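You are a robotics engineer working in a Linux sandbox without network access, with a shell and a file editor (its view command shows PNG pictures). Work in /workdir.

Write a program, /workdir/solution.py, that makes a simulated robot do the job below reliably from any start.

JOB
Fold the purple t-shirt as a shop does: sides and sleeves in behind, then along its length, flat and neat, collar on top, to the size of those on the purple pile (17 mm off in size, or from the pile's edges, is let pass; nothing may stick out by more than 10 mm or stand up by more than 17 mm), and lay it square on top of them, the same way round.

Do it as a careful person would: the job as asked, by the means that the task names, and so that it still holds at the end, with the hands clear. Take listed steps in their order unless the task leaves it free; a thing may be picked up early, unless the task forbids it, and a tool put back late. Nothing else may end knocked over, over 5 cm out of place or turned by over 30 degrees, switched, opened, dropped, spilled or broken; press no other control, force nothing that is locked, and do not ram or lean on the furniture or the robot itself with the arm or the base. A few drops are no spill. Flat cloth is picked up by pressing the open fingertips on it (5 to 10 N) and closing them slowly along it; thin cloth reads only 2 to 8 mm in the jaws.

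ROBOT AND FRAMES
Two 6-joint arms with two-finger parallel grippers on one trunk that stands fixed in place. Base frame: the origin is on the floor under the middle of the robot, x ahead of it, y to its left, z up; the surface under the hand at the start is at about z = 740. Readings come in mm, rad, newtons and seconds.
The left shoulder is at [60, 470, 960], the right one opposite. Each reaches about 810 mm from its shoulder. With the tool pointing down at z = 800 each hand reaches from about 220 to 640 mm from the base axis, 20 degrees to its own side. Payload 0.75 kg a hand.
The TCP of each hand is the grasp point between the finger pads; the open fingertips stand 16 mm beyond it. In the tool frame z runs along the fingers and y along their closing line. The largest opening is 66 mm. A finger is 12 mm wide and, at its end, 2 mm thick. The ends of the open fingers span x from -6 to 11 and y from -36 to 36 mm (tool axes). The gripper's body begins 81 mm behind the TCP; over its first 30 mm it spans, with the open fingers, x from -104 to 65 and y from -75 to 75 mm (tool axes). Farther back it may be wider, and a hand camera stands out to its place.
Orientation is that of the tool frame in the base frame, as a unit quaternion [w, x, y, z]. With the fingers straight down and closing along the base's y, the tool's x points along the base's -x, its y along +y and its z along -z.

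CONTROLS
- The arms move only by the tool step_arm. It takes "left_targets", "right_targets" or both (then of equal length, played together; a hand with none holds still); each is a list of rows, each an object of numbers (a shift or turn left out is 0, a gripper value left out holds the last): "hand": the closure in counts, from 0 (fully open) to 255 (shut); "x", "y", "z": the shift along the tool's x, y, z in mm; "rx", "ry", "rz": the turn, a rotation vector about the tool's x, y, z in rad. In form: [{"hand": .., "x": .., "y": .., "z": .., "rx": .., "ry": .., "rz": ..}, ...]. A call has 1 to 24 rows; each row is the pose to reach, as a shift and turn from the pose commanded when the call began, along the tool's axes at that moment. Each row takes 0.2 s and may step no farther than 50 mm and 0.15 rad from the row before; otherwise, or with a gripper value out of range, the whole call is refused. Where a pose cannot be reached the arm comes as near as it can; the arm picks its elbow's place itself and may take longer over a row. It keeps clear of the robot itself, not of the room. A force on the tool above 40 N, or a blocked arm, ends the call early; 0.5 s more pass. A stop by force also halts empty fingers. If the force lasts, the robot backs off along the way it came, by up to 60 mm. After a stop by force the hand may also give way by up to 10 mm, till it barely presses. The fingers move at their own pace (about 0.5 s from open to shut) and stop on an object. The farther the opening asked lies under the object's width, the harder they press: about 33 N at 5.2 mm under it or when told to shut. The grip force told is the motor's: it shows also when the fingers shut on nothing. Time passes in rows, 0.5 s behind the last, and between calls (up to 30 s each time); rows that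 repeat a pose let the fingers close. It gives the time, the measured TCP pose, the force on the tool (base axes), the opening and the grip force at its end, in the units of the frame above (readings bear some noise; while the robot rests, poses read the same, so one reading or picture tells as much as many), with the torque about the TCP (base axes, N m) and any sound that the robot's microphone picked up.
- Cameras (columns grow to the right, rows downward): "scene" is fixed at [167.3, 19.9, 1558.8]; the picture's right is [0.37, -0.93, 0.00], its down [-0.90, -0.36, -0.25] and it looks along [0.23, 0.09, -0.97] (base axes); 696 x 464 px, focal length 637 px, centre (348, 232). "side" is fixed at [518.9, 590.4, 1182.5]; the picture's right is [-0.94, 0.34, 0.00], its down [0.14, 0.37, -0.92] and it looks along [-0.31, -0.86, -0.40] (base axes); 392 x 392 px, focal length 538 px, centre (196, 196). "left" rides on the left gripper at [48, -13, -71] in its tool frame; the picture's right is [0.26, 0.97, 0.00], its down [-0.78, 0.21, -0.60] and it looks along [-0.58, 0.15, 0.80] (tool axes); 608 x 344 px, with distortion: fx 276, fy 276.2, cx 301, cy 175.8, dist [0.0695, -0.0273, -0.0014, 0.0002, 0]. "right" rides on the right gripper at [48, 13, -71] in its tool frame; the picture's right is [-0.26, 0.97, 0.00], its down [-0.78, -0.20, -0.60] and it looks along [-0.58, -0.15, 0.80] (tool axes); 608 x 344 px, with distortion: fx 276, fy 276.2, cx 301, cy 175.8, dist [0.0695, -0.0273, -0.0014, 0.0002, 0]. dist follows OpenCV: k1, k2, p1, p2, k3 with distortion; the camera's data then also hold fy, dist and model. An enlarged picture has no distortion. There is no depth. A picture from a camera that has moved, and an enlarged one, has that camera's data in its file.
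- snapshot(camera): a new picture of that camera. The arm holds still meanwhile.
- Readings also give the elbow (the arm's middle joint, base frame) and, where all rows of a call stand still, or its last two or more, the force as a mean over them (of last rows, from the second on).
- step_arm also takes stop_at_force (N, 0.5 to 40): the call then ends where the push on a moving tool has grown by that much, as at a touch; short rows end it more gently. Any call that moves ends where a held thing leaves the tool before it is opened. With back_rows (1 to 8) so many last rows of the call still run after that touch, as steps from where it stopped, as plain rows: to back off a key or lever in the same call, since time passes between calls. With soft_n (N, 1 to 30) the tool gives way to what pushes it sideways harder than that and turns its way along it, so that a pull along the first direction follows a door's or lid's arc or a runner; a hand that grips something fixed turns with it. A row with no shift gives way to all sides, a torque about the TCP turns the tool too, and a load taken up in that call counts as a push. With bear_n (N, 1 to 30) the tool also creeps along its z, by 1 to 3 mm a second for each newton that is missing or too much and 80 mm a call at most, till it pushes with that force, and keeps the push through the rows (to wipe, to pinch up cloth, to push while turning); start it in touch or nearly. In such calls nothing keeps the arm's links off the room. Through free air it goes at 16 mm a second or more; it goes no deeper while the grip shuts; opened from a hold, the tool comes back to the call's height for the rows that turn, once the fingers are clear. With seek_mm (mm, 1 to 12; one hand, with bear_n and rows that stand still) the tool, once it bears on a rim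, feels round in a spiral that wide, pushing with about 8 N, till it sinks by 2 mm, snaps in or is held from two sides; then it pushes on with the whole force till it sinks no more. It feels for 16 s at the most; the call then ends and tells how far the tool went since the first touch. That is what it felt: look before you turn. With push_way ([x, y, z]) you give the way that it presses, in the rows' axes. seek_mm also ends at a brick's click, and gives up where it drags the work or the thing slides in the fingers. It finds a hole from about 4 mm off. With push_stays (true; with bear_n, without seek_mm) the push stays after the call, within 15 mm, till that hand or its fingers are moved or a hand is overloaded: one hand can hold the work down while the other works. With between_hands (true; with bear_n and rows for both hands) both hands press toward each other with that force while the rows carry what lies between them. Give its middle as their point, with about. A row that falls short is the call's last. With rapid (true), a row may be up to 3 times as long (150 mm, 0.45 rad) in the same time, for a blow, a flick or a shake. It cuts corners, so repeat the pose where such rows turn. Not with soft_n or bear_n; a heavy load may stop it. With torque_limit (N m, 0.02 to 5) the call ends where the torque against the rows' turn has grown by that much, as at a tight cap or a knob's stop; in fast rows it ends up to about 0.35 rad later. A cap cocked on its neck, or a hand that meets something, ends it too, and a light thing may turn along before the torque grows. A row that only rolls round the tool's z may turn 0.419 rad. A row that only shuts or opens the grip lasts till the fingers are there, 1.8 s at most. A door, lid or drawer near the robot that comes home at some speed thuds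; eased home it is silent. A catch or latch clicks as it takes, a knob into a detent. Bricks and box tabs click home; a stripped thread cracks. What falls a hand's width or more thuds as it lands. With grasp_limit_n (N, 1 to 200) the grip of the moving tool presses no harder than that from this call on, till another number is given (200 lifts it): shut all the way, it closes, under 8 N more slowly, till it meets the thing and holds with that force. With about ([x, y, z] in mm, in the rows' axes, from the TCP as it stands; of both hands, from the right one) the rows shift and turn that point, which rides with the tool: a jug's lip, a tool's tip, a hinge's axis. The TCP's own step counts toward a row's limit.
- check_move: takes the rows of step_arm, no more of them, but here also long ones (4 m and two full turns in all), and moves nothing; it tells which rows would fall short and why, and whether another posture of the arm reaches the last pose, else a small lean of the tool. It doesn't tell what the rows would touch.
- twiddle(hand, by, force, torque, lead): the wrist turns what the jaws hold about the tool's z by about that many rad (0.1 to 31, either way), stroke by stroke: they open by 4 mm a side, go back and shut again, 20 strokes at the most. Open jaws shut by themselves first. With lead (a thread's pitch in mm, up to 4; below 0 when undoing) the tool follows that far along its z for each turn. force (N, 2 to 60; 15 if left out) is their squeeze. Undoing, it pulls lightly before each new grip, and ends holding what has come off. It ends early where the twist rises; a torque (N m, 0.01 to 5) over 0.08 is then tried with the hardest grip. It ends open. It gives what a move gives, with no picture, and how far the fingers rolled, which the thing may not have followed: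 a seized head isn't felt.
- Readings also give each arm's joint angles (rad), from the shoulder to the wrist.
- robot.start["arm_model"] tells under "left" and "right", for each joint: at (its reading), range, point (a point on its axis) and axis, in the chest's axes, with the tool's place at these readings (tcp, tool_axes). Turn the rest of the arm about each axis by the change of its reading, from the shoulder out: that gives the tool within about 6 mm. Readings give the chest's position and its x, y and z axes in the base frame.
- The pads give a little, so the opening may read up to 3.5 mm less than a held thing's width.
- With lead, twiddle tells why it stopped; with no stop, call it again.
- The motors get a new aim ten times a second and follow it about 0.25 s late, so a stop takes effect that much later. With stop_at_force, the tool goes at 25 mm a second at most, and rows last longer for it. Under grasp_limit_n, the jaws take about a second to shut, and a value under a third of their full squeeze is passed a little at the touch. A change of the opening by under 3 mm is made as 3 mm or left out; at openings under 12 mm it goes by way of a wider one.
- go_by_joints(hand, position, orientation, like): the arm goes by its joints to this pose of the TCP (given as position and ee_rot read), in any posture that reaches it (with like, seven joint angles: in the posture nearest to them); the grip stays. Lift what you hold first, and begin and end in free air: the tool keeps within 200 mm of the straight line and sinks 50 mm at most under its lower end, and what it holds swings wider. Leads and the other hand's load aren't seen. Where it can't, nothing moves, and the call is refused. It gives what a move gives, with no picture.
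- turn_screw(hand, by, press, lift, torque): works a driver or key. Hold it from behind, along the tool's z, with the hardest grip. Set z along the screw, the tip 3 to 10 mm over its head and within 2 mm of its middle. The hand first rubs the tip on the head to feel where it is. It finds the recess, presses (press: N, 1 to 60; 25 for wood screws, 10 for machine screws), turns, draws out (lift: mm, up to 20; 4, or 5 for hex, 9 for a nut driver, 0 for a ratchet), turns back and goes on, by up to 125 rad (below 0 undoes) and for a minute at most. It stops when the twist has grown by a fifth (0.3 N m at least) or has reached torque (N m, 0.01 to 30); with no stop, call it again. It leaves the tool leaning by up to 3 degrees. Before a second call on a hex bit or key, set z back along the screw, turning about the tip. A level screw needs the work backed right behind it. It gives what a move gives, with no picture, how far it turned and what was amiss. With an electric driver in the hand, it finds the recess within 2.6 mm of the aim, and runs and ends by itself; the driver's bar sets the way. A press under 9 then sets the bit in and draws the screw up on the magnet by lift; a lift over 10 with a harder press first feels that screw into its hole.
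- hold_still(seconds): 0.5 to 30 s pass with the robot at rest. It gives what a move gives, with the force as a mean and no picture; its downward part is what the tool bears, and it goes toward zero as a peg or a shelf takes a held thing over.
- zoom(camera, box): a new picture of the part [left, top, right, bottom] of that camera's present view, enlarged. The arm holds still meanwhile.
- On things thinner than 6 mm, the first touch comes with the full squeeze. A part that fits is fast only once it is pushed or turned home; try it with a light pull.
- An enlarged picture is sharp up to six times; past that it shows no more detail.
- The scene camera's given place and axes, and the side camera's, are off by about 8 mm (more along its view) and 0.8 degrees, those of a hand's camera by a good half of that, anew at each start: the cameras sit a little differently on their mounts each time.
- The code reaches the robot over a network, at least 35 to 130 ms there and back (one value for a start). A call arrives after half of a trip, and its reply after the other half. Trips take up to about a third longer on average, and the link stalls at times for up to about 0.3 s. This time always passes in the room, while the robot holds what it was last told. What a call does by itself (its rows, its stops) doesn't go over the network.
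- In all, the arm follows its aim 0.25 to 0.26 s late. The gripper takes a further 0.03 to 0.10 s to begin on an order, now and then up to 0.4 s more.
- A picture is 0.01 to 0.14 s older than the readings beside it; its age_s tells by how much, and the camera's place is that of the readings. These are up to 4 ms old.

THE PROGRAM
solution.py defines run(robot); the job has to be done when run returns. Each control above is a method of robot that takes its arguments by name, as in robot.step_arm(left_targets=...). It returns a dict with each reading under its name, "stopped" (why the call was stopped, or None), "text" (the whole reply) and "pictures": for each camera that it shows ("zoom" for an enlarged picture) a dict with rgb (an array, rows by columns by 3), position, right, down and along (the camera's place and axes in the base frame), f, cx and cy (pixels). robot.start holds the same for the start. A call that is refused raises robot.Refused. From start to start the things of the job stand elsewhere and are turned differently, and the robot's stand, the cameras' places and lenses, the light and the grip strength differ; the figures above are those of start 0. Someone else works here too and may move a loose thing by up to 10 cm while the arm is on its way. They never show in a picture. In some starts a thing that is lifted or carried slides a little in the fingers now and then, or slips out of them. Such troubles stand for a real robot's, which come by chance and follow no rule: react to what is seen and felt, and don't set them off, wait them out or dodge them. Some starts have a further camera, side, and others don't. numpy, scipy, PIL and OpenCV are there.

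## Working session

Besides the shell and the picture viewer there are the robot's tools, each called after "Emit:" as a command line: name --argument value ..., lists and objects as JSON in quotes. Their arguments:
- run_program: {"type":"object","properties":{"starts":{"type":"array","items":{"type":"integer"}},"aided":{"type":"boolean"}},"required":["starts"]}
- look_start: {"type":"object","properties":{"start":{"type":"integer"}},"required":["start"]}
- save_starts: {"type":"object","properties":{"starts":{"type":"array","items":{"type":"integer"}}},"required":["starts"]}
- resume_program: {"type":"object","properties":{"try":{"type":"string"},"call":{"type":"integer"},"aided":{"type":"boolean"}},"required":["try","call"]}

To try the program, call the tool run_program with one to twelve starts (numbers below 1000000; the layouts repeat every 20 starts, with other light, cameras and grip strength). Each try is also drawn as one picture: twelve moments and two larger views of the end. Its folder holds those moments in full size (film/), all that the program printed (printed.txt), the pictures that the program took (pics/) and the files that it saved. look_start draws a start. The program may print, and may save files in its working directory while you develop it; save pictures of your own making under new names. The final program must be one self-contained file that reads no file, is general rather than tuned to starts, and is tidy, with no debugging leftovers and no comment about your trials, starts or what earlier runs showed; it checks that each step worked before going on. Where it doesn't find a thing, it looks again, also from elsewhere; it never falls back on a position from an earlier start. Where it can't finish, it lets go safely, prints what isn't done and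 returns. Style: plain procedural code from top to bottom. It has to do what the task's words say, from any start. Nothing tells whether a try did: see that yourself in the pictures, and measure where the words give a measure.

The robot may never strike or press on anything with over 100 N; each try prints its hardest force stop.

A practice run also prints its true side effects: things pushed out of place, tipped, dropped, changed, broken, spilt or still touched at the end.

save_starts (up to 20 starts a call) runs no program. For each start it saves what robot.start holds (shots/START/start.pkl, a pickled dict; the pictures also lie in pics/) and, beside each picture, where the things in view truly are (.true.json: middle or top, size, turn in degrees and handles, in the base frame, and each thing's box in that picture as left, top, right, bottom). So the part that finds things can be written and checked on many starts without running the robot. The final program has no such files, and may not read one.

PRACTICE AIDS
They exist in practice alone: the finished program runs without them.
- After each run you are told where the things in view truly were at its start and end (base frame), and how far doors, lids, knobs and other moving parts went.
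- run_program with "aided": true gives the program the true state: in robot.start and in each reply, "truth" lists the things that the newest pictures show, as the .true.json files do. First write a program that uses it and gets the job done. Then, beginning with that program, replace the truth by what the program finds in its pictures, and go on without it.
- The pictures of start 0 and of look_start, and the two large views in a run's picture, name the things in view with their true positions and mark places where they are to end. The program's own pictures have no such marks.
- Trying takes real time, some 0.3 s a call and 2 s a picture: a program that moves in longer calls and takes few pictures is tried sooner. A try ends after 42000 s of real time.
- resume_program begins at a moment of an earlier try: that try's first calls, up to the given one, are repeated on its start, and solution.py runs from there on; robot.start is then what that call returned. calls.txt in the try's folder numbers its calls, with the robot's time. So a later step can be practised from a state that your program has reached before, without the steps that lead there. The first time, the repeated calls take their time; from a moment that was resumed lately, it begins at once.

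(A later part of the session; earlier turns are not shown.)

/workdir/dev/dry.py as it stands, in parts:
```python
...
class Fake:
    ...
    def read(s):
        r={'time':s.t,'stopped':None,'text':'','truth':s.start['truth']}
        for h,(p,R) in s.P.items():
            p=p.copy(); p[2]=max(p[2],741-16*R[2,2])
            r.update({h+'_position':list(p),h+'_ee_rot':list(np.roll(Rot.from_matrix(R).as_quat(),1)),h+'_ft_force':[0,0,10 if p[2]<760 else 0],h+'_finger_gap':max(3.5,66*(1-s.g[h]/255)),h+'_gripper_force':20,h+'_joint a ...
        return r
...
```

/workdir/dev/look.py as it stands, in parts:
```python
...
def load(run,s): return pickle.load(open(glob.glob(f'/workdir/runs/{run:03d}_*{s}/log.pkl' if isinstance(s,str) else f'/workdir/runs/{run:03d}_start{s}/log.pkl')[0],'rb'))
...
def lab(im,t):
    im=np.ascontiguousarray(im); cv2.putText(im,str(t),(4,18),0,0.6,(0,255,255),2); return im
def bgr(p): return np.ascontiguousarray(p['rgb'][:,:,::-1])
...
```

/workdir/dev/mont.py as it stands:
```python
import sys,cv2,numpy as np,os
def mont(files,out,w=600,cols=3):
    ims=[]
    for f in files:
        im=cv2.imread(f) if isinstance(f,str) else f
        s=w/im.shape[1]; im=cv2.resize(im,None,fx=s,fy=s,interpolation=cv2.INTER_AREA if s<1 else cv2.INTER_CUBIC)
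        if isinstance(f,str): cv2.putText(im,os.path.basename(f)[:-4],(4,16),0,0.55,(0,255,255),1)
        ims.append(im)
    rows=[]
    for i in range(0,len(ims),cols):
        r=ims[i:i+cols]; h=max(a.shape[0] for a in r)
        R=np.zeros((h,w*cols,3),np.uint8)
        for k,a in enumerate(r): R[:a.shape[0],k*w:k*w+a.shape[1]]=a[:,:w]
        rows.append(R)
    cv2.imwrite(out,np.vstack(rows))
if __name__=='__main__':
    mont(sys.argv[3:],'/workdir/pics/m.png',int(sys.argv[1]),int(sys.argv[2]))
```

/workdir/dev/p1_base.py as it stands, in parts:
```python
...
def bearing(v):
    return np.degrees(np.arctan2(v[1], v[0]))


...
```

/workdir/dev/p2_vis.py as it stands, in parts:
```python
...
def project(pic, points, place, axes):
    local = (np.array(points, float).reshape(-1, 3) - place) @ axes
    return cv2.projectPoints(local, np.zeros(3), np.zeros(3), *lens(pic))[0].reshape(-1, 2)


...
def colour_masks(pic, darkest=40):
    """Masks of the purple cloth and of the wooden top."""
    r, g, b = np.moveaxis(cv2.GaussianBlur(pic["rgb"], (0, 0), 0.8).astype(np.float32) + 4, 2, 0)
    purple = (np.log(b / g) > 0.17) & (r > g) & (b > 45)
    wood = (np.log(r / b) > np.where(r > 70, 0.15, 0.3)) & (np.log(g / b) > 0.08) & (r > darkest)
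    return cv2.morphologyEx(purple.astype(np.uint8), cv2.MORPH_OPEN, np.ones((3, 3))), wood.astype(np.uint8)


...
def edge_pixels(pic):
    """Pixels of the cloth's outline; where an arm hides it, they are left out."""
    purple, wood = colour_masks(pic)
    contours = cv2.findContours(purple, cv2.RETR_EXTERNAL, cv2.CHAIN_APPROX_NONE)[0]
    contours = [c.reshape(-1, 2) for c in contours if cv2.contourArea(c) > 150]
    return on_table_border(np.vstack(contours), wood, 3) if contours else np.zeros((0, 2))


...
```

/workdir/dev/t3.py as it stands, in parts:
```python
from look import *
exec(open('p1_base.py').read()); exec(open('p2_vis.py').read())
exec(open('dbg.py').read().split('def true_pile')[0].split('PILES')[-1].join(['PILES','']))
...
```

```bash
cd /workdir/dev; cat vr.py vt.py vi.py look.py tr.py | head -150; ls ../runs | tail -15; tail -12 ../runs/028_start12/out.txt
```

```text
# vr.py RUN START tag@cam,... : raw pictures
from look import *
import sys
L=load(int(sys.argv[1]),int(sys.argv[2])); ims=[]
for t in sys.argv[3].split(','):
    tag,cam=(t.split('@')+['left'])[:2]
    for p in pics(L,tag,cam)[:1]:
        im=bright(bgr(p))
        if cam=='side': im=cv2.resize(im[60:282],(608,344))
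        if cam=='scene': im=cv2.resize(im[:394],(608,344))
        ims.append(lab(im,t))
mont(ims,'../pics/m.png',520,3)
# vt.py RUN s1,s2,... [tag] : views from above, in the (final true) pile frame
from look import *
import sys,re
exec(open('p1_base.py').read())
run=int(sys.argv[1]); ims=[]; tag=sys.argv[3] if len(sys.argv)>3 else 'after'
for s in map(int,sys.argv[2].split(',')):
    L=load(run,s); T=[t for x in L[::-1] for t in x[1].get('truth',[])]
    p=[t for t in T if t['name'].startswith('folded') and t['centre'][2]>760][0]; c=np.r_[p['centre'][:2],p['yaw']+90]
    t=[t for t in T if t['name']=='purple t-shirt'][0]; I=lambda a:np.round(to_frame(c,np.array(a)[...,:2])).astype(int).tolist()
    print(s,'own',I(t['own_corners']),'neck',I(t['neck']),'top',t['top_z'],'c',I(t['centre']),t['centre'][2],'corners',I(t['corners']))
    P=pics(L,tag,'left')
    if not P: continue
    im=bright(top(P[-1],c[0]-190,c[0]+190,c[1]-190,c[1]+190,1.2,797))
    M=cv2.getRotationMatrix2D((228,228),-c[2],1); ims.append(lab(cv2.warpAffine(im,M,(456,456))[43:413,43:413],s))
mont(ims,'../pics/m.png',370,4)
# vi.py RUN START : end views
from look import *
import sys,re
exec(open('p1_base.py').read())
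exec(open('dbg.py').read().split('def true_pile')[0].split('PILES')[-1].join(['PILES','']))
ims=[]
for a in sys.argv[1:]:
    run,s=map(int,a.split(':')); L=load(run,s); c=np.array(PILES[s%20],float)
    t=[t for t in L[-1][1]['truth']+[t for x in L[::-1] for t in x[1].get('truth',[])] if t['name']=='purple t-shirt'][0]
    print(a,'own',np.round(to_frame(c,np.array(t['own_corners'])[:,:2])).astype(int).tolist(),[int(p[2]) for p in t['own_corners']],'neck',np.round(to_frame(c,t['neck'][:2])),t['neck'][2],'top',t['top_z'],'corners',np.round(to_frame(c,np.array(t['corners'])[:,:2])).astype(int).tolist())
    P=pics(L,'after','left')
    im=bright(top(P[-1],c[0]-190,c[0]+190,c[1]-190,c[1]+190,1.2,797))
    M=cv2.getRotationMatrix2D((228,228),-c[2],1); ims.append(lab(cv2.warpAffine(im,M,(456,456))[33:423,33:423],a))
    for tag,az in (('right_side',90),('left_side',-90)):
        P=pics(L,tag,'left')
        if not P: continue
        p=P[0]; at=np.r_[c[:2],790]; z=at-p['place']; z/=np.linalg.norm(z); x=np.cross(z,[0,0,1]); x/=np.linalg.norm(x); y=np.cross(z,x)
        u,v=np.meshgrid(np.arange(-292,293),np.arange(-195,195)); W=at+(u.reshape(-1,1)*x+v.reshape(-1,1)*y)*0.62
        uv=project(p,W,p['place'],p['axes']).reshape(*u.shape,2).astype(np.float32)
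        ims.append(lab(bright(np.ascontiguousarray(cv2.remap(p['rgb'],uv[...,0],uv[...,1],cv2.INTER_CUBIC)[:,:,::-1])),tag))
n=len(ims)//len(sys.argv[1:])
if n==1: mont(ims,'../pics/m.png',390,4)
else: cv2.imwrite('../pics/m.png',np.vstack([np.hstack(ims[i:i+n]) for i in range(0,len(ims),n)]))
from vis0 import *
from mont import mont
import sys,glob,os
def top(pic,x0=170,x1=690,y0=-280,y1=320,s=0.75,z=745,C=None,R=None):
    xs=np.arange(x1,x0,-1/s); ys=np.arange(y1,y0,-1/s)
    Y,X=np.meshgrid(ys,xs); P=np.c_[X.ravel(),Y.ravel(),np.full(X.size,z)]
    C=np.array(pic.get('place',pic['position'])) if C is None else C; R=axes(pic) if R is None else R
    c=(P-C)@R; n=c[:,:2]/np.maximum(c[:,2:],1); r2=(n*n).sum(1,keepdims=True); d=D(pic)
    n=n*(1+d[0]*np.minimum(r2,2)+d[1]*np.minimum(r2,2)**2)
    uv=(n*pic['f']+[pic['cx'],pic['cy']]).reshape(*X.shape,2).astype(np.float32)
    return np.ascontiguousarray(cv2.remap(pic['rgb'],uv[...,0],uv[...,1],cv2.INTER_CUBIC)[:,:,::-1])
def load(run,s): return pickle.load(open(glob.glob(f'/workdir/runs/{run:03d}_*{s}/log.pkl' if isinstance(s,str) else f'/workdir/runs/{run:03d}_start{s}/log.pkl')[0],'rb'))
def pics(L,tag,cam): return [r['pictures'][cam] for t,r,c in L if t==tag and cam in r.get('pictures',{})]
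def lab(im,t):
    im=np.ascontiguousarray(im); cv2.putText(im,str(t),(4,18),0,0.6,(0,255,255),2); return im
def bgr(p): return np.ascontiguousarray(p['rgb'][:,:,::-1])
def bright(im): return np.clip(im*(215/np.percentile(im.max(2),90)),0,255).astype(np.uint8)
def fix(p):
    p=dict(p)
    if 'axes' not in p: p.update(axes=axes0(p),place=np.array(p['position'],float))
    return p
from look import *
import sys
exec(open('p1_base.py').read())
exec(open('dbg.py').read().split('def true_pile')[0].split('PILES')[-1].join(['PILES','']))
run=int(sys.argv[1]); first=sys.argv[3]
for s in map(int,sys.argv[2].split(',')):
    L=load(run,s); on=False; last=None
    print('start',s)
    for i,(tag,r,c) in enumerate(L):
        on|=tag==first
        t=[t for t in r.get('truth',[]) if t['name']=='purple t-shirt']
        if on and t and t[0]['own_corners']!=last:
            last=t[0]['own_corners']
            print(i,tag,r.get('time'),np.round(r['left_position']).astype(int).tolist() if 'left_position' in r else '',np.array(last,int).tolist(),np.array(t[0]['neck'],int),t[0]['top_z'])
027_start6
027_start7
027_start9
028_start0
028_start10
028_start11
028_start12
028_start13
028_start14
028_start15
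028_start17
028_start19
028_start2
028_start5
028_start8
  File "solution.py", line 1115, in run
    try: _run(Wrap(robot))
         ~~~~^^^^^^^^^^^^^
  File "solution.py", line 1027, in run
    packet, made = fold_length(robot, frame, size[0] - 4 * V("press", 1), side * V("offset", 5))
                   ~~~~~~~~~~~^^^^^^^^^^^^^^^^^^^^^^^^^^^^^^^^^^^^^^^^^^^^^^^^^^^^^^^^^^^^^^^^^^
  File "solution.py", line 702, in fold_length
    offsets = pinch(robot, grips, 3.0)
  File "solution.py", line 547, in pinch
    raise Slipped("the shirt's edge was not where it seemed to be")
<run_path>.Slipped: the shirt's edge was not where it seemed to be
```

```bash
cd /workdir/dev; python3 vt.py 28 0,5,8,10,13,15,17,19; cat ../runs/028_start5/out.txt | cut -c1-220 | tail -75
```

```text
0 own [[109, 43], [71, -33], [30, 39], [19, -59]] neck [89, 5] top 823.0 c [-9, -8] 796.0 corners [[90, 92], [-104, 73], [-102, -101], [76, -99]]
5 own [[102, 77], [85, -34], [30, 50], [21, -36]] neck [95, 14] top 817.0 c [-10, 6] 793.0 corners [[-106, 99], [-111, -76], [84, -86], [96, 104]]
8 own [[84, 77], [54, -23], [40, 49], [26, -22]] neck [86, 37] top 814.0 c [-10, 16] 794.0 corners [[91, 112], [-108, 108], [-101, -76], [92, -73]]
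10 own [[92, 67], [74, -26], [36, 52], [20, -40]] neck [102, 4] top 816.0 c [-10, 5] 793.0 corners [[101, 91], [-108, 98], [-109, -75], [89, -96]]
13 own [[95, 43], [94, -34], [32, 51], [24, -48]] neck [95, 23] top 821.0 c [-9, -2] 795.0 corners [[-111, 79], [-100, -96], [91, -81], [77, 108]]
15 own [[102, 73], [85, -27], [42, 41], [22, -41]] neck [102, 2] top 820.0 c [-6, -3] 794.0 corners [[100, 94], [-101, 87], [-107, -92], [90, -93]]
17 own [[99, 85], [83, 4], [32, 73], [8, -29]] neck [95, 34] top 824.0 c [-12, 26] 792.0 corners [[-106, 110], [-112, -56], [78, -69], [89, 120]]
19 own [[89, 72], [71, -19], [11, 76], [-1, -35]] neck [79, 21] top 819.0 c [-24, 19] 794.0 corners [[88, 107], [-112, 113], [-122, -64], [65, -74]]
corner [-1.6, 0.3]
  t=64.5 fold_side>pinch | l [559.3, 152.8, 774.6] e=[-1.9, -3.3, 6.6] F=[2, -3, 4] g=66.0 | r [247.2, 65.2, 773.5] e=[-0.2, 2.7, 5.5] F=[2, 4, 3] g=65.8
corner [-0.5, -1.3]
corner [-1.0, 0.6]
  t=65.9 fold_side>pinch | l [558.5, 153.7, 760.1] e=[-1.7, -3.0, 4.1] F=[-7, 5, 5] g=26.0 | r [247.2, 64.9, 760.6] e=[0.3, 3.7, 4.6] F=[1, 3, 4] g=34.8
  t=67.1 fold_side>pinch | l [564.2, 151.9, 743.0] e=[2.3, -7.7, 15.6] F=[2, -2, 11] g=25.9 | r [247.2, 63.5, 738.4] e=[0.6, 6.1, 9.8] F=[4, 13, 10] g=35.0
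  t=67.9 fold_side>pinch | l [564.7, 151.7, 742.9] e=[2.7, -7.9, 15.5] F=[4, -4, 12] g=25.9 | r [247.4, 63.9, 738.4] e=[0.7, 6.5, 13.0] F=[2, 4, 13] g=35.1
  t=69.7 fold_side>pinch | l [564.3, 147.7, 743.1] e=[3.9, -6.6, 15.7] F=[-16, 10, 15] g=1.9 | r [250.8, 62.4, 737.8] e=[0.3, 11.7, 12.4] F=[7, 19, 10] g=1.9
starts [258.3, 155.9, 750.0] [584.9, 263.8, 750.0]
  t=71.6 _run_code>fold_side | l [587.5, 259.4, 751.9] e=[2.6, -4.4, 1.9] F=[-4, 2, 3] g=1.8 | r [258.2, 154.5, 748.0] e=[-0.2, -1.3, -2.0] F=[-2, -5, 3] g=1.6
  t=72.4 fold_side>make_up | l [581.2, 264.2, 744.0] e=[-1.1, -4.0, -6.0] F=[20, -12, -3] g=1.8 | r [258.5, 155.9, 748.6] e=[-0.1, -1.3, -1.4] F=[-8, -22, 5] g=1.6
shirt [240.1, 7.4, 0.9]
#dragged own [[255.0, -5.0], [259.0, 160.0], [589.0, 265.0], [590.0, 64.0]] neck [673.0, 18.0, 742.0] top 761.0 c [474.0, 49.0, 744.0] corners [[589.0, 265.0], [244.0, 160.0], [247.0, -72.0], [666.0, -74.0]]
  t=77.0 _run_code>fold_side | l [591.7, -4.5, 765.1] e=[-1.0, 2.0, 1.1] F=[-13, 14, 6] g=1.8 | r [262.2, 43.1, 763.3] e=[-1.2, 4.4, 4.3] F=[1, 4, 5] g=1.6
#fixed own [[254.0, -8.0], [264.0, 47.0], [602.0, -3.0], [589.0, 54.0]] neck [673.0, 19.0, 742.0] top 783.0 c [475.0, 18.0, 747.0] corners [[666.0, 111.0], [242.0, 95.0], [247.0, -75.0], [666.0, -73.0]]
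  t=78.7 fold_side>let_go | l [589.9, -10.7, 819.9] e=[-0.4, 5.6, -24.1] F=[1, -2, -8] g=23.8 | r [263.7, 28.2, 829.6] e=[0.3, 1.5, -9.4] F=[7, 14, -6] g=23.6
  t=82.0 fold_side>withdraw | l [281.5, 310.3, 950.1] e=[1.5, 0.3, 0.1] F=[8, -5, 0] g=65.7 | r [278.9, -306.9, 948.1] e=[-1.1, 3.1, -1.9] F=[8, 8, 1] g=66.0
shirt [246.5, 5.5, 1.3]
#side own [[254.0, -8.0], [258.0, 33.0], [595.0, -30.0], [589.0, 55.0]] neck [673.0, 19.0, 742.0] top 764.0 c [474.0, 17.0, 747.0] corners [[666.0, 111.0], [242.0, 95.0], [247.0, -75.0], [666.0, -73.0]]
folded [92.7, 96.8, 100.9] [88.6, 96.6, 104.5]
strip [246.4, 11.6, 1.3] [172.8, 180.4, 188.0] 1.4 439.5
  t=85.4 fold_length>pinch | l [259.8, 67.7, 770.8] e=[1.1, 2.9, 2.8] F=[-4, 4, 5] g=65.7 | r [258.0, -41.8, 772.4] e=[-3.1, -0.8, 4.4] F=[-5, -8, 5] g=66.0
hem 1.0 -4.2 1.4 65.2 59.9
hem -1.0 -0.9 1.4 65.2 59.9
  t=86.9 fold_length>pinch | l [257.6, 68.0, 762.0] e=[4.5, -2.0, 6.0] F=[3, -1, 4] g=47.7 | r [258.4, -41.5, 762.7] e=[-0.6, 4.8, 6.7] F=[2, 3, 4] g=48.0
  t=88.1 fold_length>pinch | l [256.2, 67.0, 744.1] e=[7.6, -5.0, 10.8] F=[2, 1, 12] g=47.5 | r [259.8, -44.9, 741.7] e=[0.2, 6.3, 9.3] F=[0, -2, 8] g=47.9
  t=89.9 fold_length>pinch | l [263.1, 60.6, 744.8] e=[4.9, -6.2, 11.5] F=[-5, 5, 13] g=3.7 | r [266.5, -40.1, 740.8] e=[-2.4, 5.3, 8.4] F=[-8, -8, 10] g=4.4
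held [23.3, 43.3] [21.2, -46.9] [-5.6, 5.2] [-2.1, -5.3]
  t=92.1 _run_code>fold_length | l [244.1, 62.7, 880.7] e=[1.4, -1.9, -5.6] F=[6, -10, -4] g=3.6 | r [246.7, -43.0, 881.7] e=[-0.8, 1.9, -4.7] F=[7, 12, -3] g=4.3
  t=93.5 _run_code>fold_length | l [145.7, 62.4, 893.0] e=[0.7, 0.0, -3.3] F=[3, -12, -2] g=3.6 | r [150.8, -45.3, 892.3] e=[1.1, 1.9, -4.0] F=[4, 12, -2] g=4.3
#drawn own [[143.0, -12.0], [146.0, 42.0], [396.0, -59.0], [393.0, 26.0]] neck [476.0, -14.0, 742.0] top 915.0 c [292.0, -4.0, 781.0] corners [[148.0, 96.0], [132.0, -64.0], [465.0, -105.0], [472.0, 78.0]]
drawn [246.8, -3.2, -2.7] 243.4
  t=95.3 _run_code>fold_length | l [250.1, 49.0, 896.9] e=[0.3, -0.4, 0.6] F=[-5, 6, 1] g=3.6 | r [246.3, -60.9, 897.3] e=[-1.1, -0.9, 1.0] F=[-6, -9, -1] g=4.2
#apex own [[244.0, -28.0], [250.0, 30.0], [396.0, -59.0], [393.0, 26.0]] neck [476.0, -14.0, 742.0] top 921.0 c [313.0, -8.0, 780.0] corners [[472.0, 78.0], [214.0, 77.0], [238.0, -97.0], [465.0, -105.0]]
  t=98.2 _run_code>fold_length | l [428.6, 44.2, 765.6] e=[0.3, -1.9, 2.6] F=[-13, 7, 4] g=3.5 | r [420.6, -60.7, 765.5] e=[-5.5, 2.7, 2.5] F=[-12, -8, 4] g=4.2
  t=99.0 fold_length>make_up | l [429.0, 44.2, 764.6] e=[0.9, -3.8, 4.2] F=[-10, 7, 4] g=3.5 | r [426.6, -61.4, 762.3] e=[-4.9, 4.7, 1.8] F=[-14, -8, 5] g=4.2
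#hem_laid own [[434.0, -31.0], [438.0, 27.0], [403.0, -59.0], [395.0, 28.0]] neck [476.0, -14.0, 742.0] top 788.0 c [362.0, -9.0, 753.0] corners [[468.0, 83.0], [265.0, 75.0], [272.0, -100.0], [465.0, -105.0]]
  t=100.1 _run_code>fold_length | l [428.7, 45.1, 764.3] e=[0.7, -2.9, 0.9] F=[-2, 0, 0] g=24.5 | r [427.0, -62.2, 761.6] e=[-4.5, 3.9, -1.9] F=[1, 1, 0] g=24.2
  t=102.1 _run_code>fold_length | l [445.2, 41.7, 839.4] e=[2.1, 1.3, -10.6] F=[15, -12, -5] g=24.5 | r [441.7, -69.7, 840.8] e=[1.0, -0.7, -9.2] F=[15, 11, -4] g=24.2
  t=105.7 fold_length>withdraw | l [282.2, 307.7, 949.2] e=[2.2, -2.3, -0.8] F=[9, -6, 0] g=65.7 | r [282.2, -305.8, 949.3] e=[2.2, 4.2, -0.7] F=[8, 6, 0] g=66.0
#packet own [[470.0, -37.0], [458.0, 19.0], [402.0, -58.0], [395.0, 29.0]] neck [476.0, -14.0, 742.0] top 787.0 c [363.0, -8.0, 752.0] corners [[473.0, 79.0], [264.0, 76.0], [272.0, -100.0], [465.0, -105.0]]
packet [378.4, -10.1, -1.2] [221.3, 185.3]
  t=109.5 _run_code>press_crease | l [277.4, 61.8, 792.3] e=[-0.7, 4.1, -12.7] F=[0, -1, -7] g=31.7
  t=111.9 _run_code>press_crease | l [278.3, 18.0, 794.3] e=[1.1, 5.0, -10.7] F=[6, -11, -7] g=31.7
  t=114.4 press_crease>withdraw | l [278.7, 308.3, 952.0] e=[-1.3, -1.7, 2.0] F=[7, -6, -1] g=65.7
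  t=117.8 _run_code>press_crease | r [274.2, -77.0, 795.6] e=[-1.2, -3.4, -9.4] F=[-2, 0, -7] g=32.0
  t=120.2 _run_code>press_crease | r [273.9, -33.2, 793.0] e=[-2.4, -4.3, -12.0] F=[1, 1, -8] g=32.0
  t=122.6 press_crease>withdraw | r [284.3, -305.6, 950.5] e=[4.3, 4.4, 0.5] F=[9, 6, 0] g=66.0
#packet own [[470.0, -37.0], [458.0, 19.0], [402.0, -58.0], [394.0, 29.0]] neck [476.0, -14.0, 742.0] top 787.0 c [362.0, -8.0, 751.0] corners [[472.0, 79.0], [262.0, 74.0], [267.0, -99.0], [465.0, -105.0]]
packet [375.6, -9.9, -1.3] [227.2, 185.0]
  t=124.6 _run_code>look_at | l [398.2, 474.6, 995.4] e=[-2.8, -4.0, -2.4] F=[-12, 0, -5] g=65.7
again [419.9, 475.4, -28.8] [221.8, 180.8]
  t=126.7 _run_code>withdraw | l [281.0, 307.2, 950.5] e=[1.0, -2.8, 0.5] F=[9, -7, 2] g=65.7
  t=129.5 _run_code>take_packet | l [373.2, 96.0, 786.8] e=[0.1, 0.4, 2.2] F=[-6, 5, 7] g=55.7
  t=131.4 _run_code>take_packet | l [374.2, 96.1, 765.6] e=[1.2, 0.4, 6.0] F=[0, 2, 0] g=55.1 TOUCH
error [-5.0, 4.2] [374.3, 111.3, 740.9]
  t=134.8 _run_code>take_packet | r [391.9, -31.3, 753.6] e=[5.9, 3.8, 6.6] F=[3, 3, 3] g=40.0
  t=136.2 _run_code>take_packet | l [372.4, 76.0, 769.7] e=[0.9, -0.1, 4.1] F=[-6, 6, 7] g=55.7
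  t=140.4 _run_code>take_packet | l [387.3, 23.5, 771.7] e=[6.0, 0.5, 2.1] F=[4, -1, 0] g=55.8
  t=141.2 take_packet>make_up | l [382.1, 25.1, 767.6] e=[5.9, 2.5, -2.0] F=[7, -4, -7] g=55.8
scoop [-2.1, -0.0] 743.1
#under own [[470.0, -38.0], [456.0, 19.0], [401.0, -59.0], [394.0, 29.0]] neck [475.0, -13.0, 742.0] top 786.0 c [363.0, -9.0, 752.0] corners [[461.0, 85.0], [267.0, 76.0], [266.0, -97.0], [465.0, -105.0]]
  t=143.1 _run_code>take_packet | l [383.4, 34.9, 764.9] e=[0.9, -3.7, 1.3] F=[2, -5, 0] g=6.7
held [11.9, 49.0] [227.2, 185.0] 6.7
  t=145.9 take_packet>withdraw | r [286.0, -304.4, 949.0] e=[6.0, 5.6, -1.0] F=[8, 6, 1] g=66.0
#scooped own [[467.0, -38.0], [454.0, 26.0], [400.0, -57.0], [397.0, 34.0]] neck [471.0, -11.0, 742.0] top 796.0 c [363.0, -6.0, 755.0] corners [[457.0, 89.0], [270.0, 82.0], [264.0, -91.0], [463.0, -104.0]]
  t=150.0 _run_code>turn_onto_pile | l [400.6, 432.3, 800.8] e=[-2.1, 0.4, 2.3] F=[-4, 4, 6] g=6.2
  t=150.8 turn_onto_pile>make_up | l [403.2, 430.4, 795.1] e=[-1.7, 1.1, 2.3] F=[-4, 6, 7] g=6.2
  t=152.1 turn_onto_pile>draw_out | l [408.0, 433.9, 803.3] e=[0.2, -1.1, -1.9] F=[4, -6, -10] g=32.3
  t=154.5 turn_onto_pile>draw_out | l [349.3, 363.3, 861.4] e=[0.7, 2.6, -3.8] F=[1, 2, -9] g=32.2
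  t=155.3 _run_code>inspect | l [349.3, 363.4, 895.7] e=[0.7, 2.7, -4.3] F=[0, 2, -8] g=32.2
  t=157.1 inspect>at | l [309.4, 268.4, 897.9] e=[1.1, -0.5, -2.1] F=[8, -7, -1] g=66.0
  t=160.4 inspect>look_at | l [382.9, 463.5, 1029.2] e=[-2.1, -3.3, 0.8] F=[-11, 1, -5] g=66.0
#after own [[541.0, 494.0], [474.0, 404.0], [465.0, 504.0], [417.0, 432.0]] neck [506.0, 442.0, 789.0] top 817.0 c [409.0, 484.0, 793.0] corners [[368.0, 611.0], [281.0, 459.0], [449.0, 358.0], [549.0, 521.0]]
  t=162.0 inspect>stereo | l [384.0, 522.8, 1030.2] e=[-1.1, -4.0, 1.8] F=[-13, -1, -5] g=66.0
```

View /workdir/pics/m.png

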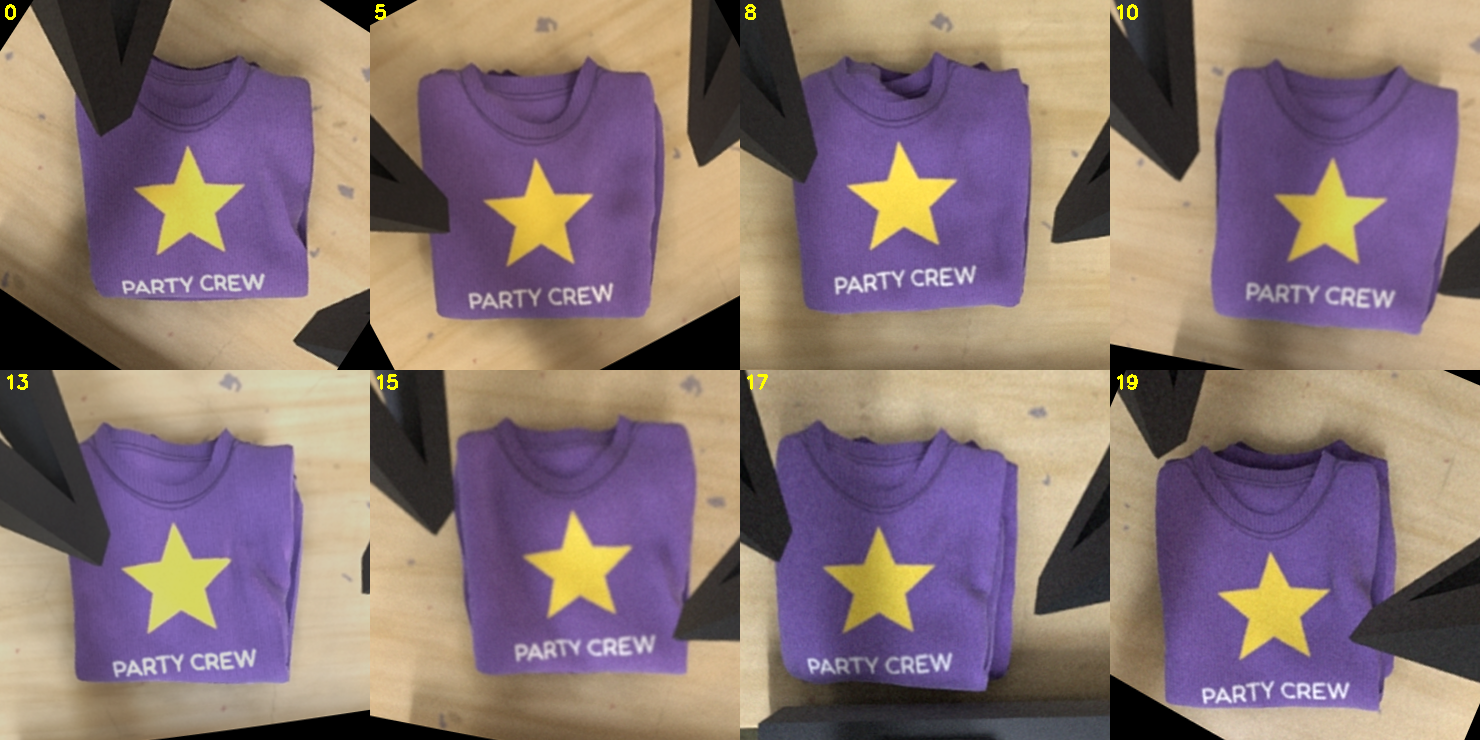

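```bash
cd /workdir/dev; grep -n "hem \|strip" ../runs/028_start12/out.txt | cut -c1-200; cat > h12.py <<'E'
from look import *
exec(open('p1_base.py').read()); 
def log(*a): pass
exec(open('p2_vis.py').read())
ims=[]
for run,s in ((28,12),(28,5)):
    L=load(run,s)
    for cam in ('left','right'):
        P=[r['pictures'][cam] for t,r,c in L if t=='pinch' and cam in r.get('pictures',{})]
        p=P[-1]; im=bgr(p); ims.append(lab(im.copy(),f'{s} {cam}'))
        pu,wo=colour_masks(p); pu2,wo2=colour_masks(p,18)
        m=np.dstack([pu*255,wo*255,wo2*255]).astype(np.uint8)
        for x,y in edge_pixels(p): m[y,x]=255
        ims.append(m)
mont(ims,'../pics/m.png',500,4)
E
python3 h12.py
```

```text
80:strip [240.0, 5.2, 2.9] [162.0, 176.7, 191.4] 2.2 441.9
82:hem 1.0 nan 2.2 59.5 55.0
83:hem -1.0 nan 2.2 60.9 55.0
```

View /workdir/pics/m.png

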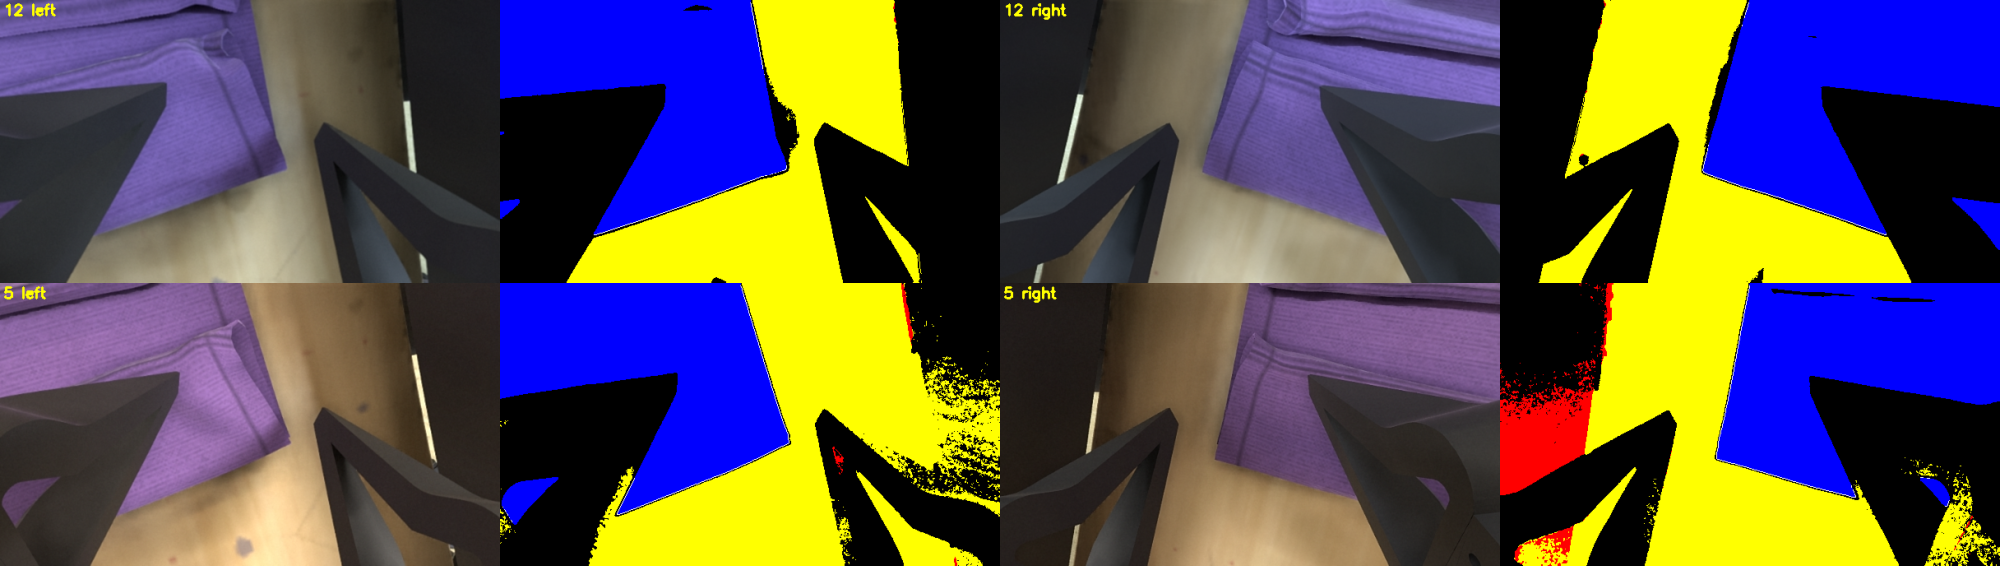

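```bash
cd /workdir; grep -l "left the tool" runs/*/out.txt runs/*/printed.txt runs/*/calls.txt 2>/dev/null | head; echo; grep -h "STOP" runs/02[5-8]*/out.txt | cut -c1-60,150-330 | head; grep -c again runs/02[78]*/out.txt | tr '\n' ' '; ls shots | tr '\n' ' '; ls shots/3 shots/3/pics; ls runs/028_start5
```

```text
runs/008_start1/out.txt
runs/008_start10/out.txt
runs/008_start7/out.txt
runs/008_start9/out.txt
runs/010_start10/out.txt
runs/008_start1/printed.txt
runs/008_start10/printed.txt
runs/008_start7/printed.txt
runs/008_start9/printed.txt
runs/010_start10/printed.txt

  t=84.3 fold_length>pinch | l [251.3, 61.9, 751.2] e=[-6.3,1] g=9.4 STOP stopped in row 2 (left hand): the force on the tool passed its limit at 46 N (the readings
runs/027_start0/out.txt:1 runs/027_start1/out.txt:1 runs/027_start10/out.txt:1 runs/027_start16/out.txt:1 runs/027_start17/out.txt:0 runs/027_start18/out.txt:1 runs/027_start3/out.txt:1 runs/027_start4/out.txt:3 runs/027_start5/out.txt:1 runs/027_start6/out.txt:1 runs/027_start7/out.txt:1 runs/027_start9/out.txt:1 runs/028_start0/out.txt:1 runs/028_start10/out.txt:1 runs/028_start11/out.txt:0 runs/028_start12/out.txt:0 runs/028_start13/out.txt:1 runs/028_start14/out.txt:0 runs/028_start15/out.txt:1 runs/028_start17/out.txt:1 runs/028_start19/out.txt:1 runs/028_start2/out.txt:0 runs/028_start5/out.txt:1 runs/028_start8/out.txt:1 0 1 10 11 12 13 14 15 16 17 18 19 2 3 4 5 6 7 8 9 shots/3:
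pics
start.pkl

shots/3/pics:
000_left.json
000_left.png
000_left.true.json
000_right.json
000_right.png
000_right.true.json
000_scene.json
000_scene.png
000_scene.true.json
000_side.json
000_side.png
000_side.true.json
calls.txt
film
film.png
log.pkl
out.txt
pics
printed.txt
solution.py
```

Emit:
save_starts --starts '[900,901,902,903,904,905,906,907,908,909,910,911,912,913,914,915,916,917,918,919]'

```text
shots/900: start.pkl, pics/000_scene.true.json, pics/000_right.true.json, pics/000_left.true.json, pics/000_side.true.json
shots/901: start.pkl, pics/000_scene.true.json, pics/000_right.true.json, pics/000_left.true.json, pics/000_side.true.json
shots/902: start.pkl, pics/000_scene.true.json, pics/000_right.true.json, pics/000_left.true.json, pics/000_side.true.json
shots/903: start.pkl, pics/000_scene.true.json, pics/000_right.true.json, pics/000_left.true.json, pics/000_side.true.json
shots/904: start.pkl, pics/000_scene.true.json, pics/000_right.true.json, pics/000_left.true.json, pics/000_side.true.json
shots/905: start.pkl, pics/000_scene.true.json, pics/000_right.true.json, pics/000_left.true.json, pics/000_side.true.json
shots/906: start.pkl, pics/000_scene.true.json, pics/000_right.true.json, pics/000_left.true.json, pics/000_side.true.json
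shots/907: start.pkl, pics/000_scene.true.json, pics/000_right.true.json, pics/000_left.true.json, pics/000_side.true.json
shots/908: start.pkl, pics/000_scene.true.json, pics/000_right.true.json, pics/000_left.true.json, pics/000_side.true.json
shots/909: start.pkl, pics/000_scene.true.json, pics/000_right.true.json, pics/000_left.true.json, pics/000_side.true.json
shots/910: start.pkl, pics/000_scene.true.json, pics/000_right.true.json, pics/000_left.true.json, pics/000_side.true.json
shots/911: start.pkl, pics/000_scene.true.json, pics/000_right.true.json, pics/000_left.true.json, pics/000_side.true.json
shots/912: start.pkl, pics/000_scene.true.json, pics/000_right.true.json, pics/000_left.true.json, pics/000_side.true.json
shots/913: start.pkl, pics/000_scene.true.json, pics/000_right.true.json, pics/000_left.true.json, pics/000_side.true.json
shots/914: start.pkl, pics/000_scene.true.json, pics/000_right.true.json, pics/000_left.true.json, pics/000_side.true.json
shots/915: start.pkl, pics/000_scene.true.json, pics/000_right.true.json, pics/000_left.true.json, pics/000_side.true.json
shots/916: start.pkl, pics/000_scene.true.json, pics/000_right.true.json, pics/000_left.true.json, pics/000_side.true.json
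shots/917: start.pkl, pics/000_scene.true.json, pics/000_right.true.json, pics/000_left.true.json, pics/000_side.true.json
shots/918: start.pkl, pics/000_scene.true.json, pics/000_right.true.json, pics/000_left.true.json, pics/000_side.true.json
shots/919: start.pkl, pics/000_scene.true.json, pics/000_right.true.json, pics/000_left.true.json, pics/000_side.true.json
```

Emit:
save_starts --starts '[920,921,922,923,924,925,926,927,928,929,930,931,932,933,934,935,936,937,938,939]'

```text
shots/920: start.pkl, pics/000_scene.true.json, pics/000_right.true.json, pics/000_left.true.json, pics/000_side.true.json
shots/921: start.pkl, pics/000_scene.true.json, pics/000_right.true.json, pics/000_left.true.json, pics/000_side.true.json
shots/922: start.pkl, pics/000_scene.true.json, pics/000_right.true.json, pics/000_left.true.json, pics/000_side.true.json
shots/923: start.pkl, pics/000_scene.true.json, pics/000_right.true.json, pics/000_left.true.json, pics/000_side.true.json
shots/924: start.pkl, pics/000_scene.true.json, pics/000_right.true.json, pics/000_left.true.json, pics/000_side.true.json
shots/925: start.pkl, pics/000_scene.true.json, pics/000_right.true.json, pics/000_left.true.json, pics/000_side.true.json
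shots/926: start.pkl, pics/000_scene.true.json, pics/000_right.true.json, pics/000_left.true.json, pics/000_side.true.json
shots/927: start.pkl, pics/000_scene.true.json, pics/000_right.true.json, pics/000_left.true.json, pics/000_side.true.json
shots/928: start.pkl, pics/000_scene.true.json, pics/000_right.true.json, pics/000_left.true.json, pics/000_side.true.json
shots/929: start.pkl, pics/000_scene.true.json, pics/000_right.true.json, pics/000_left.true.json, pics/000_side.true.json
shots/930: start.pkl, pics/000_scene.true.json, pics/000_right.true.json, pics/000_left.true.json, pics/000_side.true.json
shots/931: start.pkl, pics/000_scene.true.json, pics/000_right.true.json, pics/000_left.true.json, pics/000_side.true.json
shots/932: start.pkl, pics/000_scene.true.json, pics/000_right.true.json, pics/000_left.true.json, pics/000_side.true.json
shots/933: start.pkl, pics/000_scene.true.json, pics/000_right.true.json, pics/000_left.true.json, pics/000_side.true.json
shots/934: start.pkl, pics/000_scene.true.json, pics/000_right.true.json, pics/000_left.true.json, pics/000_side.true.json
shots/935: start.pkl, pics/000_scene.true.json, pics/000_right.true.json, pics/000_left.true.json, pics/000_side.true.json
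shots/936: start.pkl, pics/000_scene.true.json, pics/000_right.true.json, pics/000_left.true.json, pics/000_side.true.json
shots/937: start.pkl, pics/000_scene.true.json, pics/000_right.true.json, pics/000_left.true.json, pics/000_side.true.json
shots/938: start.pkl, pics/000_scene.true.json, pics/000_right.true.json, pics/000_left.true.json, pics/000_side.true.json
shots/939: start.pkl, pics/000_scene.true.json, pics/000_right.true.json, pics/000_left.true.json, pics/000_side.true.json
```

```bash
cd /workdir/dev; cat > cs.py <<'E'
from look import *
exec(open('p1_base.py').read())
def log(*a): pass
exec(open('p2_vis.py').read())
rows=[]
for s in list(range(20))+list(range(900,940)):
    S=pickle.load(open(f'../shots/{s}/start.pkl','rb'))
    for cam in ('scene','left','right'):
        p=S['pictures'][cam]; rgb=cv2.GaussianBlur(p['rgb'],(0,0),0.8).astype(np.float32)+4; r,g,b=np.moveaxis(rgb,2,0)
        m=(np.log(b/g)+np.log(r/g)>0.45)&(b>60)&(np.log(b/g)>0.2)
        m=cv2.erode(m.astype(np.uint8),np.ones((5,5)))>0
        pu,wo=colour_masks(p)
        w=(np.log(r/b)>0.1)&(r>100)
        if m.sum()<500: continue
        rows.append((s,cam,*np.median(rgb[m],0),np.percentile(np.log(b/g)[m],2),np.percentile(np.log(r/g)[m],2),pu[m].mean(),*np.median(rgb[w],0),np.median(np.log(r/b)[w]),np.median(np.log(g/b)[w])))
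for cam in ('scene','left','right'):
    A=np.array([(r[0],)+r[2:] for r in rows if r[1]==cam])
    print(cam,len(A)); 
    for n,f in (('min',np.min),('med',np.median),('max',np.max)): print(n,np.round(f(A[:,1:],0),2).tolist())
    print('argmin',A[A[:,1:].argmin(0),0].astype(int).tolist())
E
python3 cs.py; python3 - <<'E'
import pickle,numpy as np,json
for s in (3,903,923,5,905,925):
    S=pickle.load(open(f'/workdir/shots/{s}/start.pkl','rb')); T=json.load(open(f'/workdir/shots/{s}/pics/000_scene.true.json'))
    T=T if isinstance(T,list) else T.get('things',T)
    print(s,S['left_position'],S['pictures']['scene']['position'],S['pictures']['scene']['f'],list(S['pictures']),[(t['name'][:8],t.get('centre')) for t in T][:3])
E
```

```text
scene 60
min [89.0, 69.0, 119.0, 0.37, 0.17, 1.0, 150.0, 138.0, 103.0, 0.23, 0.19]
med [116.0, 86.0, 143.0, 0.46, 0.26, 1.0, 190.5, 167.0, 130.0, 0.38, 0.25]
max [183.0, 144.0, 230.0, 0.51, 0.32, 1.0, 246.0, 224.0, 181.0, 0.5, 0.34]
argmin [935, 935, 909, 11, 918, 0, 8, 8, 8, 923, 923]
left 60
min [86.0, 66.0, 110.0, 0.38, 0.12, 1.0, 154.0, 134.0, 104.0, 0.21, 0.17]
med [113.0, 87.0, 144.0, 0.46, 0.24, 1.0, 195.0, 172.0, 136.0, 0.36, 0.24]
max [146.0, 113.0, 188.0, 0.52, 0.34, 1.0, 254.0, 229.0, 181.0, 0.54, 0.32]
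argmin [8, 8, 8, 18, 923, 0, 8, 901, 8, 923, 13]
right 60
min [84.0, 66.0, 112.0, 0.35, 0.08, 1.0, 149.0, 127.0, 100.0, 0.19, 0.17]
med [112.0, 85.0, 138.0, 0.45, 0.24, 1.0, 180.0, 156.5, 121.5, 0.39, 0.26]
max [147.0, 115.0, 186.0, 0.55, 0.33, 1.0, 235.0, 195.0, 159.0, 0.51, 0.34]
argmin [935, 906, 906, 2, 935, 0, 8, 906, 906, 935, 12]
3 [318.3, 153.7, 1055.6] [ 125.9  -13.8 1550.1] 637.4 ['scene', 'right', 'left', 'side'] [('purple t', [431.0, 20.0, 742.0]), ('folded p', [357.0, 418.0, 771.0]), ('confetti', [570.0, -474.0, 845.0])]
903 [327.1, 133.0, 1036.9] [ 543.1   47.5 1523.8] 637.4 ['scene', 'right', 'left', 'side'] [('purple t', [431.0, 20.0, 742.0]), ('folded p', [357.0, 418.0, 771.0]), ('folded p', [363.0, 409.0, 750.0])]
923 [325.2, 137.5, 990.0] [ 458.2 -111.2 1540.4] 637.4 ['scene', 'right', 'left', 'side'] [('purple t', [431.0, 20.0, 742.0]), ('folded p', [357.0, 418.0, 771.0]), ('folded p', [363.0, 409.0, 750.0])]
5 [383.4, 164.9, 987.9] [ 142.4  -32.  1555.8] 637.4 ['scene', 'right', 'left', 'side'] [('purple t', [431.0, 20.0, 742.0]), ('folded p', [416.0, 475.0, 771.0]), ('folded p', [420.0, 468.0, 750.0])]
905 [261.9, 123.6, 1071.6] [ 433.9  -65.6 1555.8] 637.4 ['scene', 'right', 'left', 'side'] [('purple t', [431.0, 20.0, 742.0]), ('bubble t', [568.0, -467.0, 1172.0])]
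925 [367.0, 198.6, 971.3] [ 104.5 -121.6 1522.2] 637.4 ['scene', 'right', 'left', 'side'] [('purple t', [431.0, 20.0, 742.0]), ('folded p', [416.0, 475.0, 771.0]), ('folded p', [420.0, 468.0, 750.0])]
```

```bash
cd /workdir/dev; cat > cv.py <<'E'
from look import *
exec(open('p1_base.py').read())
def log(*a): pass
exec(open('p2_vis.py').read())
ims=[];A=[]
for s in list(range(20))+list(range(900,940)):
    S=pickle.load(open(f'../shots/{s}/start.pkl','rb')); p=S['pictures']['scene']
    R=np.array([p['right'],p['down'],p['along']]).T; C=np.array(p['position'])
    def inside(P):
        uv=project(p,np.c_[P,np.full(len(P),742)],C,R); h,w=p['rgb'].shape[:2]
        return np.min([uv[:,0],w-uv[:,0],uv[:,1],h-uv[:,1]],0)
    xs=np.arange(100,900.); ok=inside(np.c_[xs,xs*0+10])>3; ys=np.arange(-700,800.); oky=inside(np.c_[ys*0+560,ys])>3
    print(s,np.round(C).astype(int).tolist(),'rot',int(bearing(p['right'])),'x',int(xs[ok].min()),int(xs[ok].max()),'y',int(ys[oky].min()),int(ys[oky].max()),end=' | ' if s%2==0 else '\n')
    if s>=900 and s<930: ims.append(lab(bgr(p),s))
mont(ims,'../pics/m.png',300,6)
E
python3 cv.py
```

```text
0 [167, 20, 1559] rot -68 x 100 767 y -320 534 | 1 [80, 51, 1566] rot -85 x 119 827 y -413 613
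2 [439, -26, 1556] rot 67 x 100 534 y 72 392 | 3 [126, -14, 1550] rot -101 x 117 786 y -623 381
4 [213, 20, 1573] rot -120 x 100 742 y -304 346 | 5 [142, -32, 1556] rot -64 x 100 817 y -341 546
6 [52, 15, 1544] rot -85 x 139 875 y -444 581 | 7 [108, 25, 1544] rot -91 x 124 796 y -478 506
8 [142, 296, 1526] rot -137 x 100 899 y -685 439 | 9 [175, 54, 1560] rot -98 x 100 730 y -502 471
10 [81, -110, 1525] rot -70 x 142 899 y -432 639 | 11 [350, 7, 1570] rot 80 x 100 572 y -62 417
12 [106, 168, 1534] rot -129 x 102 899 y -594 362 | 13 [69, 141, 1518] rot -113 x 144 899 y -693 426
14 [487, 138, 1538] rot 131 x 100 573 y -409 25 | 15 [241, 12, 1569] rot -88 x 100 655 y -441 488
16 [120, 64, 1563] rot -89 x 110 780 y -428 567 | 17 [165, 8, 1583] rot -86 x 100 734 y -461 528
18 [208, -5, 1568] rot -78 x 100 698 y -407 563 | 19 [418, -155, 1546] rot 32 x 100 632 y -36 567
900 [178, -74, 1553] rot -50 x 100 884 y -331 404 | 901 [153, 23, 1556] rot -91 x 102 742 y -474 494
902 [475, 199, 1532] rot 138 x 100 611 y -432 55 | 903 [543, 48, 1524] rot 107 x 100 507 y -381 -155
904 [117, -42, 1542] rot -64 x 109 853 y -334 616 | 905 [434, -66, 1556] rot 56 x 100 557 y 15 383
906 [134, -23, 1549] rot -76 x 110 783 y -403 605 | 907 [158, 86, 1560] rot -98 x 100 752 y -472 510
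908 [170, -7, 1561] rot -91 x 100 725 y -504 459 | 909 [104, 140, 1530] rot -119 x 122 899 y -667 396
910 [57, 107, 1519] rot -106 x 149 899 y -605 451 | 911 [187, 23, 1567] rot -65 x 100 761 y -313 457
912 [188, 8, 1562] rot -87 x 100 706 y -450 504 | 913 [143, -169, 1529] rot -45 x 100 899 y -352 571
914 [86, -127, 1533] rot -62 x 133 899 y -391 786 | 915 [144, 151, 1543] rot -126 x 100 899 y -511 390
916 [260, -26, 1568] rot -45 x 100 796 y -353 253 | 917 [170, -18, 1557] rot -73 x 100 749 y -384 626
918 [446, 196, 1545] rot 143 x 100 627 y -493 60 | Traceback (most recent call last):
  File "/workdir/dev/cv.py", line 13, in <module>
    print(s,np.round(C).astype(int).tolist(),'rot',int(bearing(p['right'])),'x',int(xs[ok].min()),int(xs[ok].max()),'y',int(ys[oky].min()),int(ys[oky].max()),end=' | ' if s%2==0 else '\n')
                                                                                                                            ~~~~~~~~~~~^^
    return umr_minimum(a, axis, None, out, keepdims, initial, where)
ValueError: zero-size array to reduction operation minimum which has no identity
```

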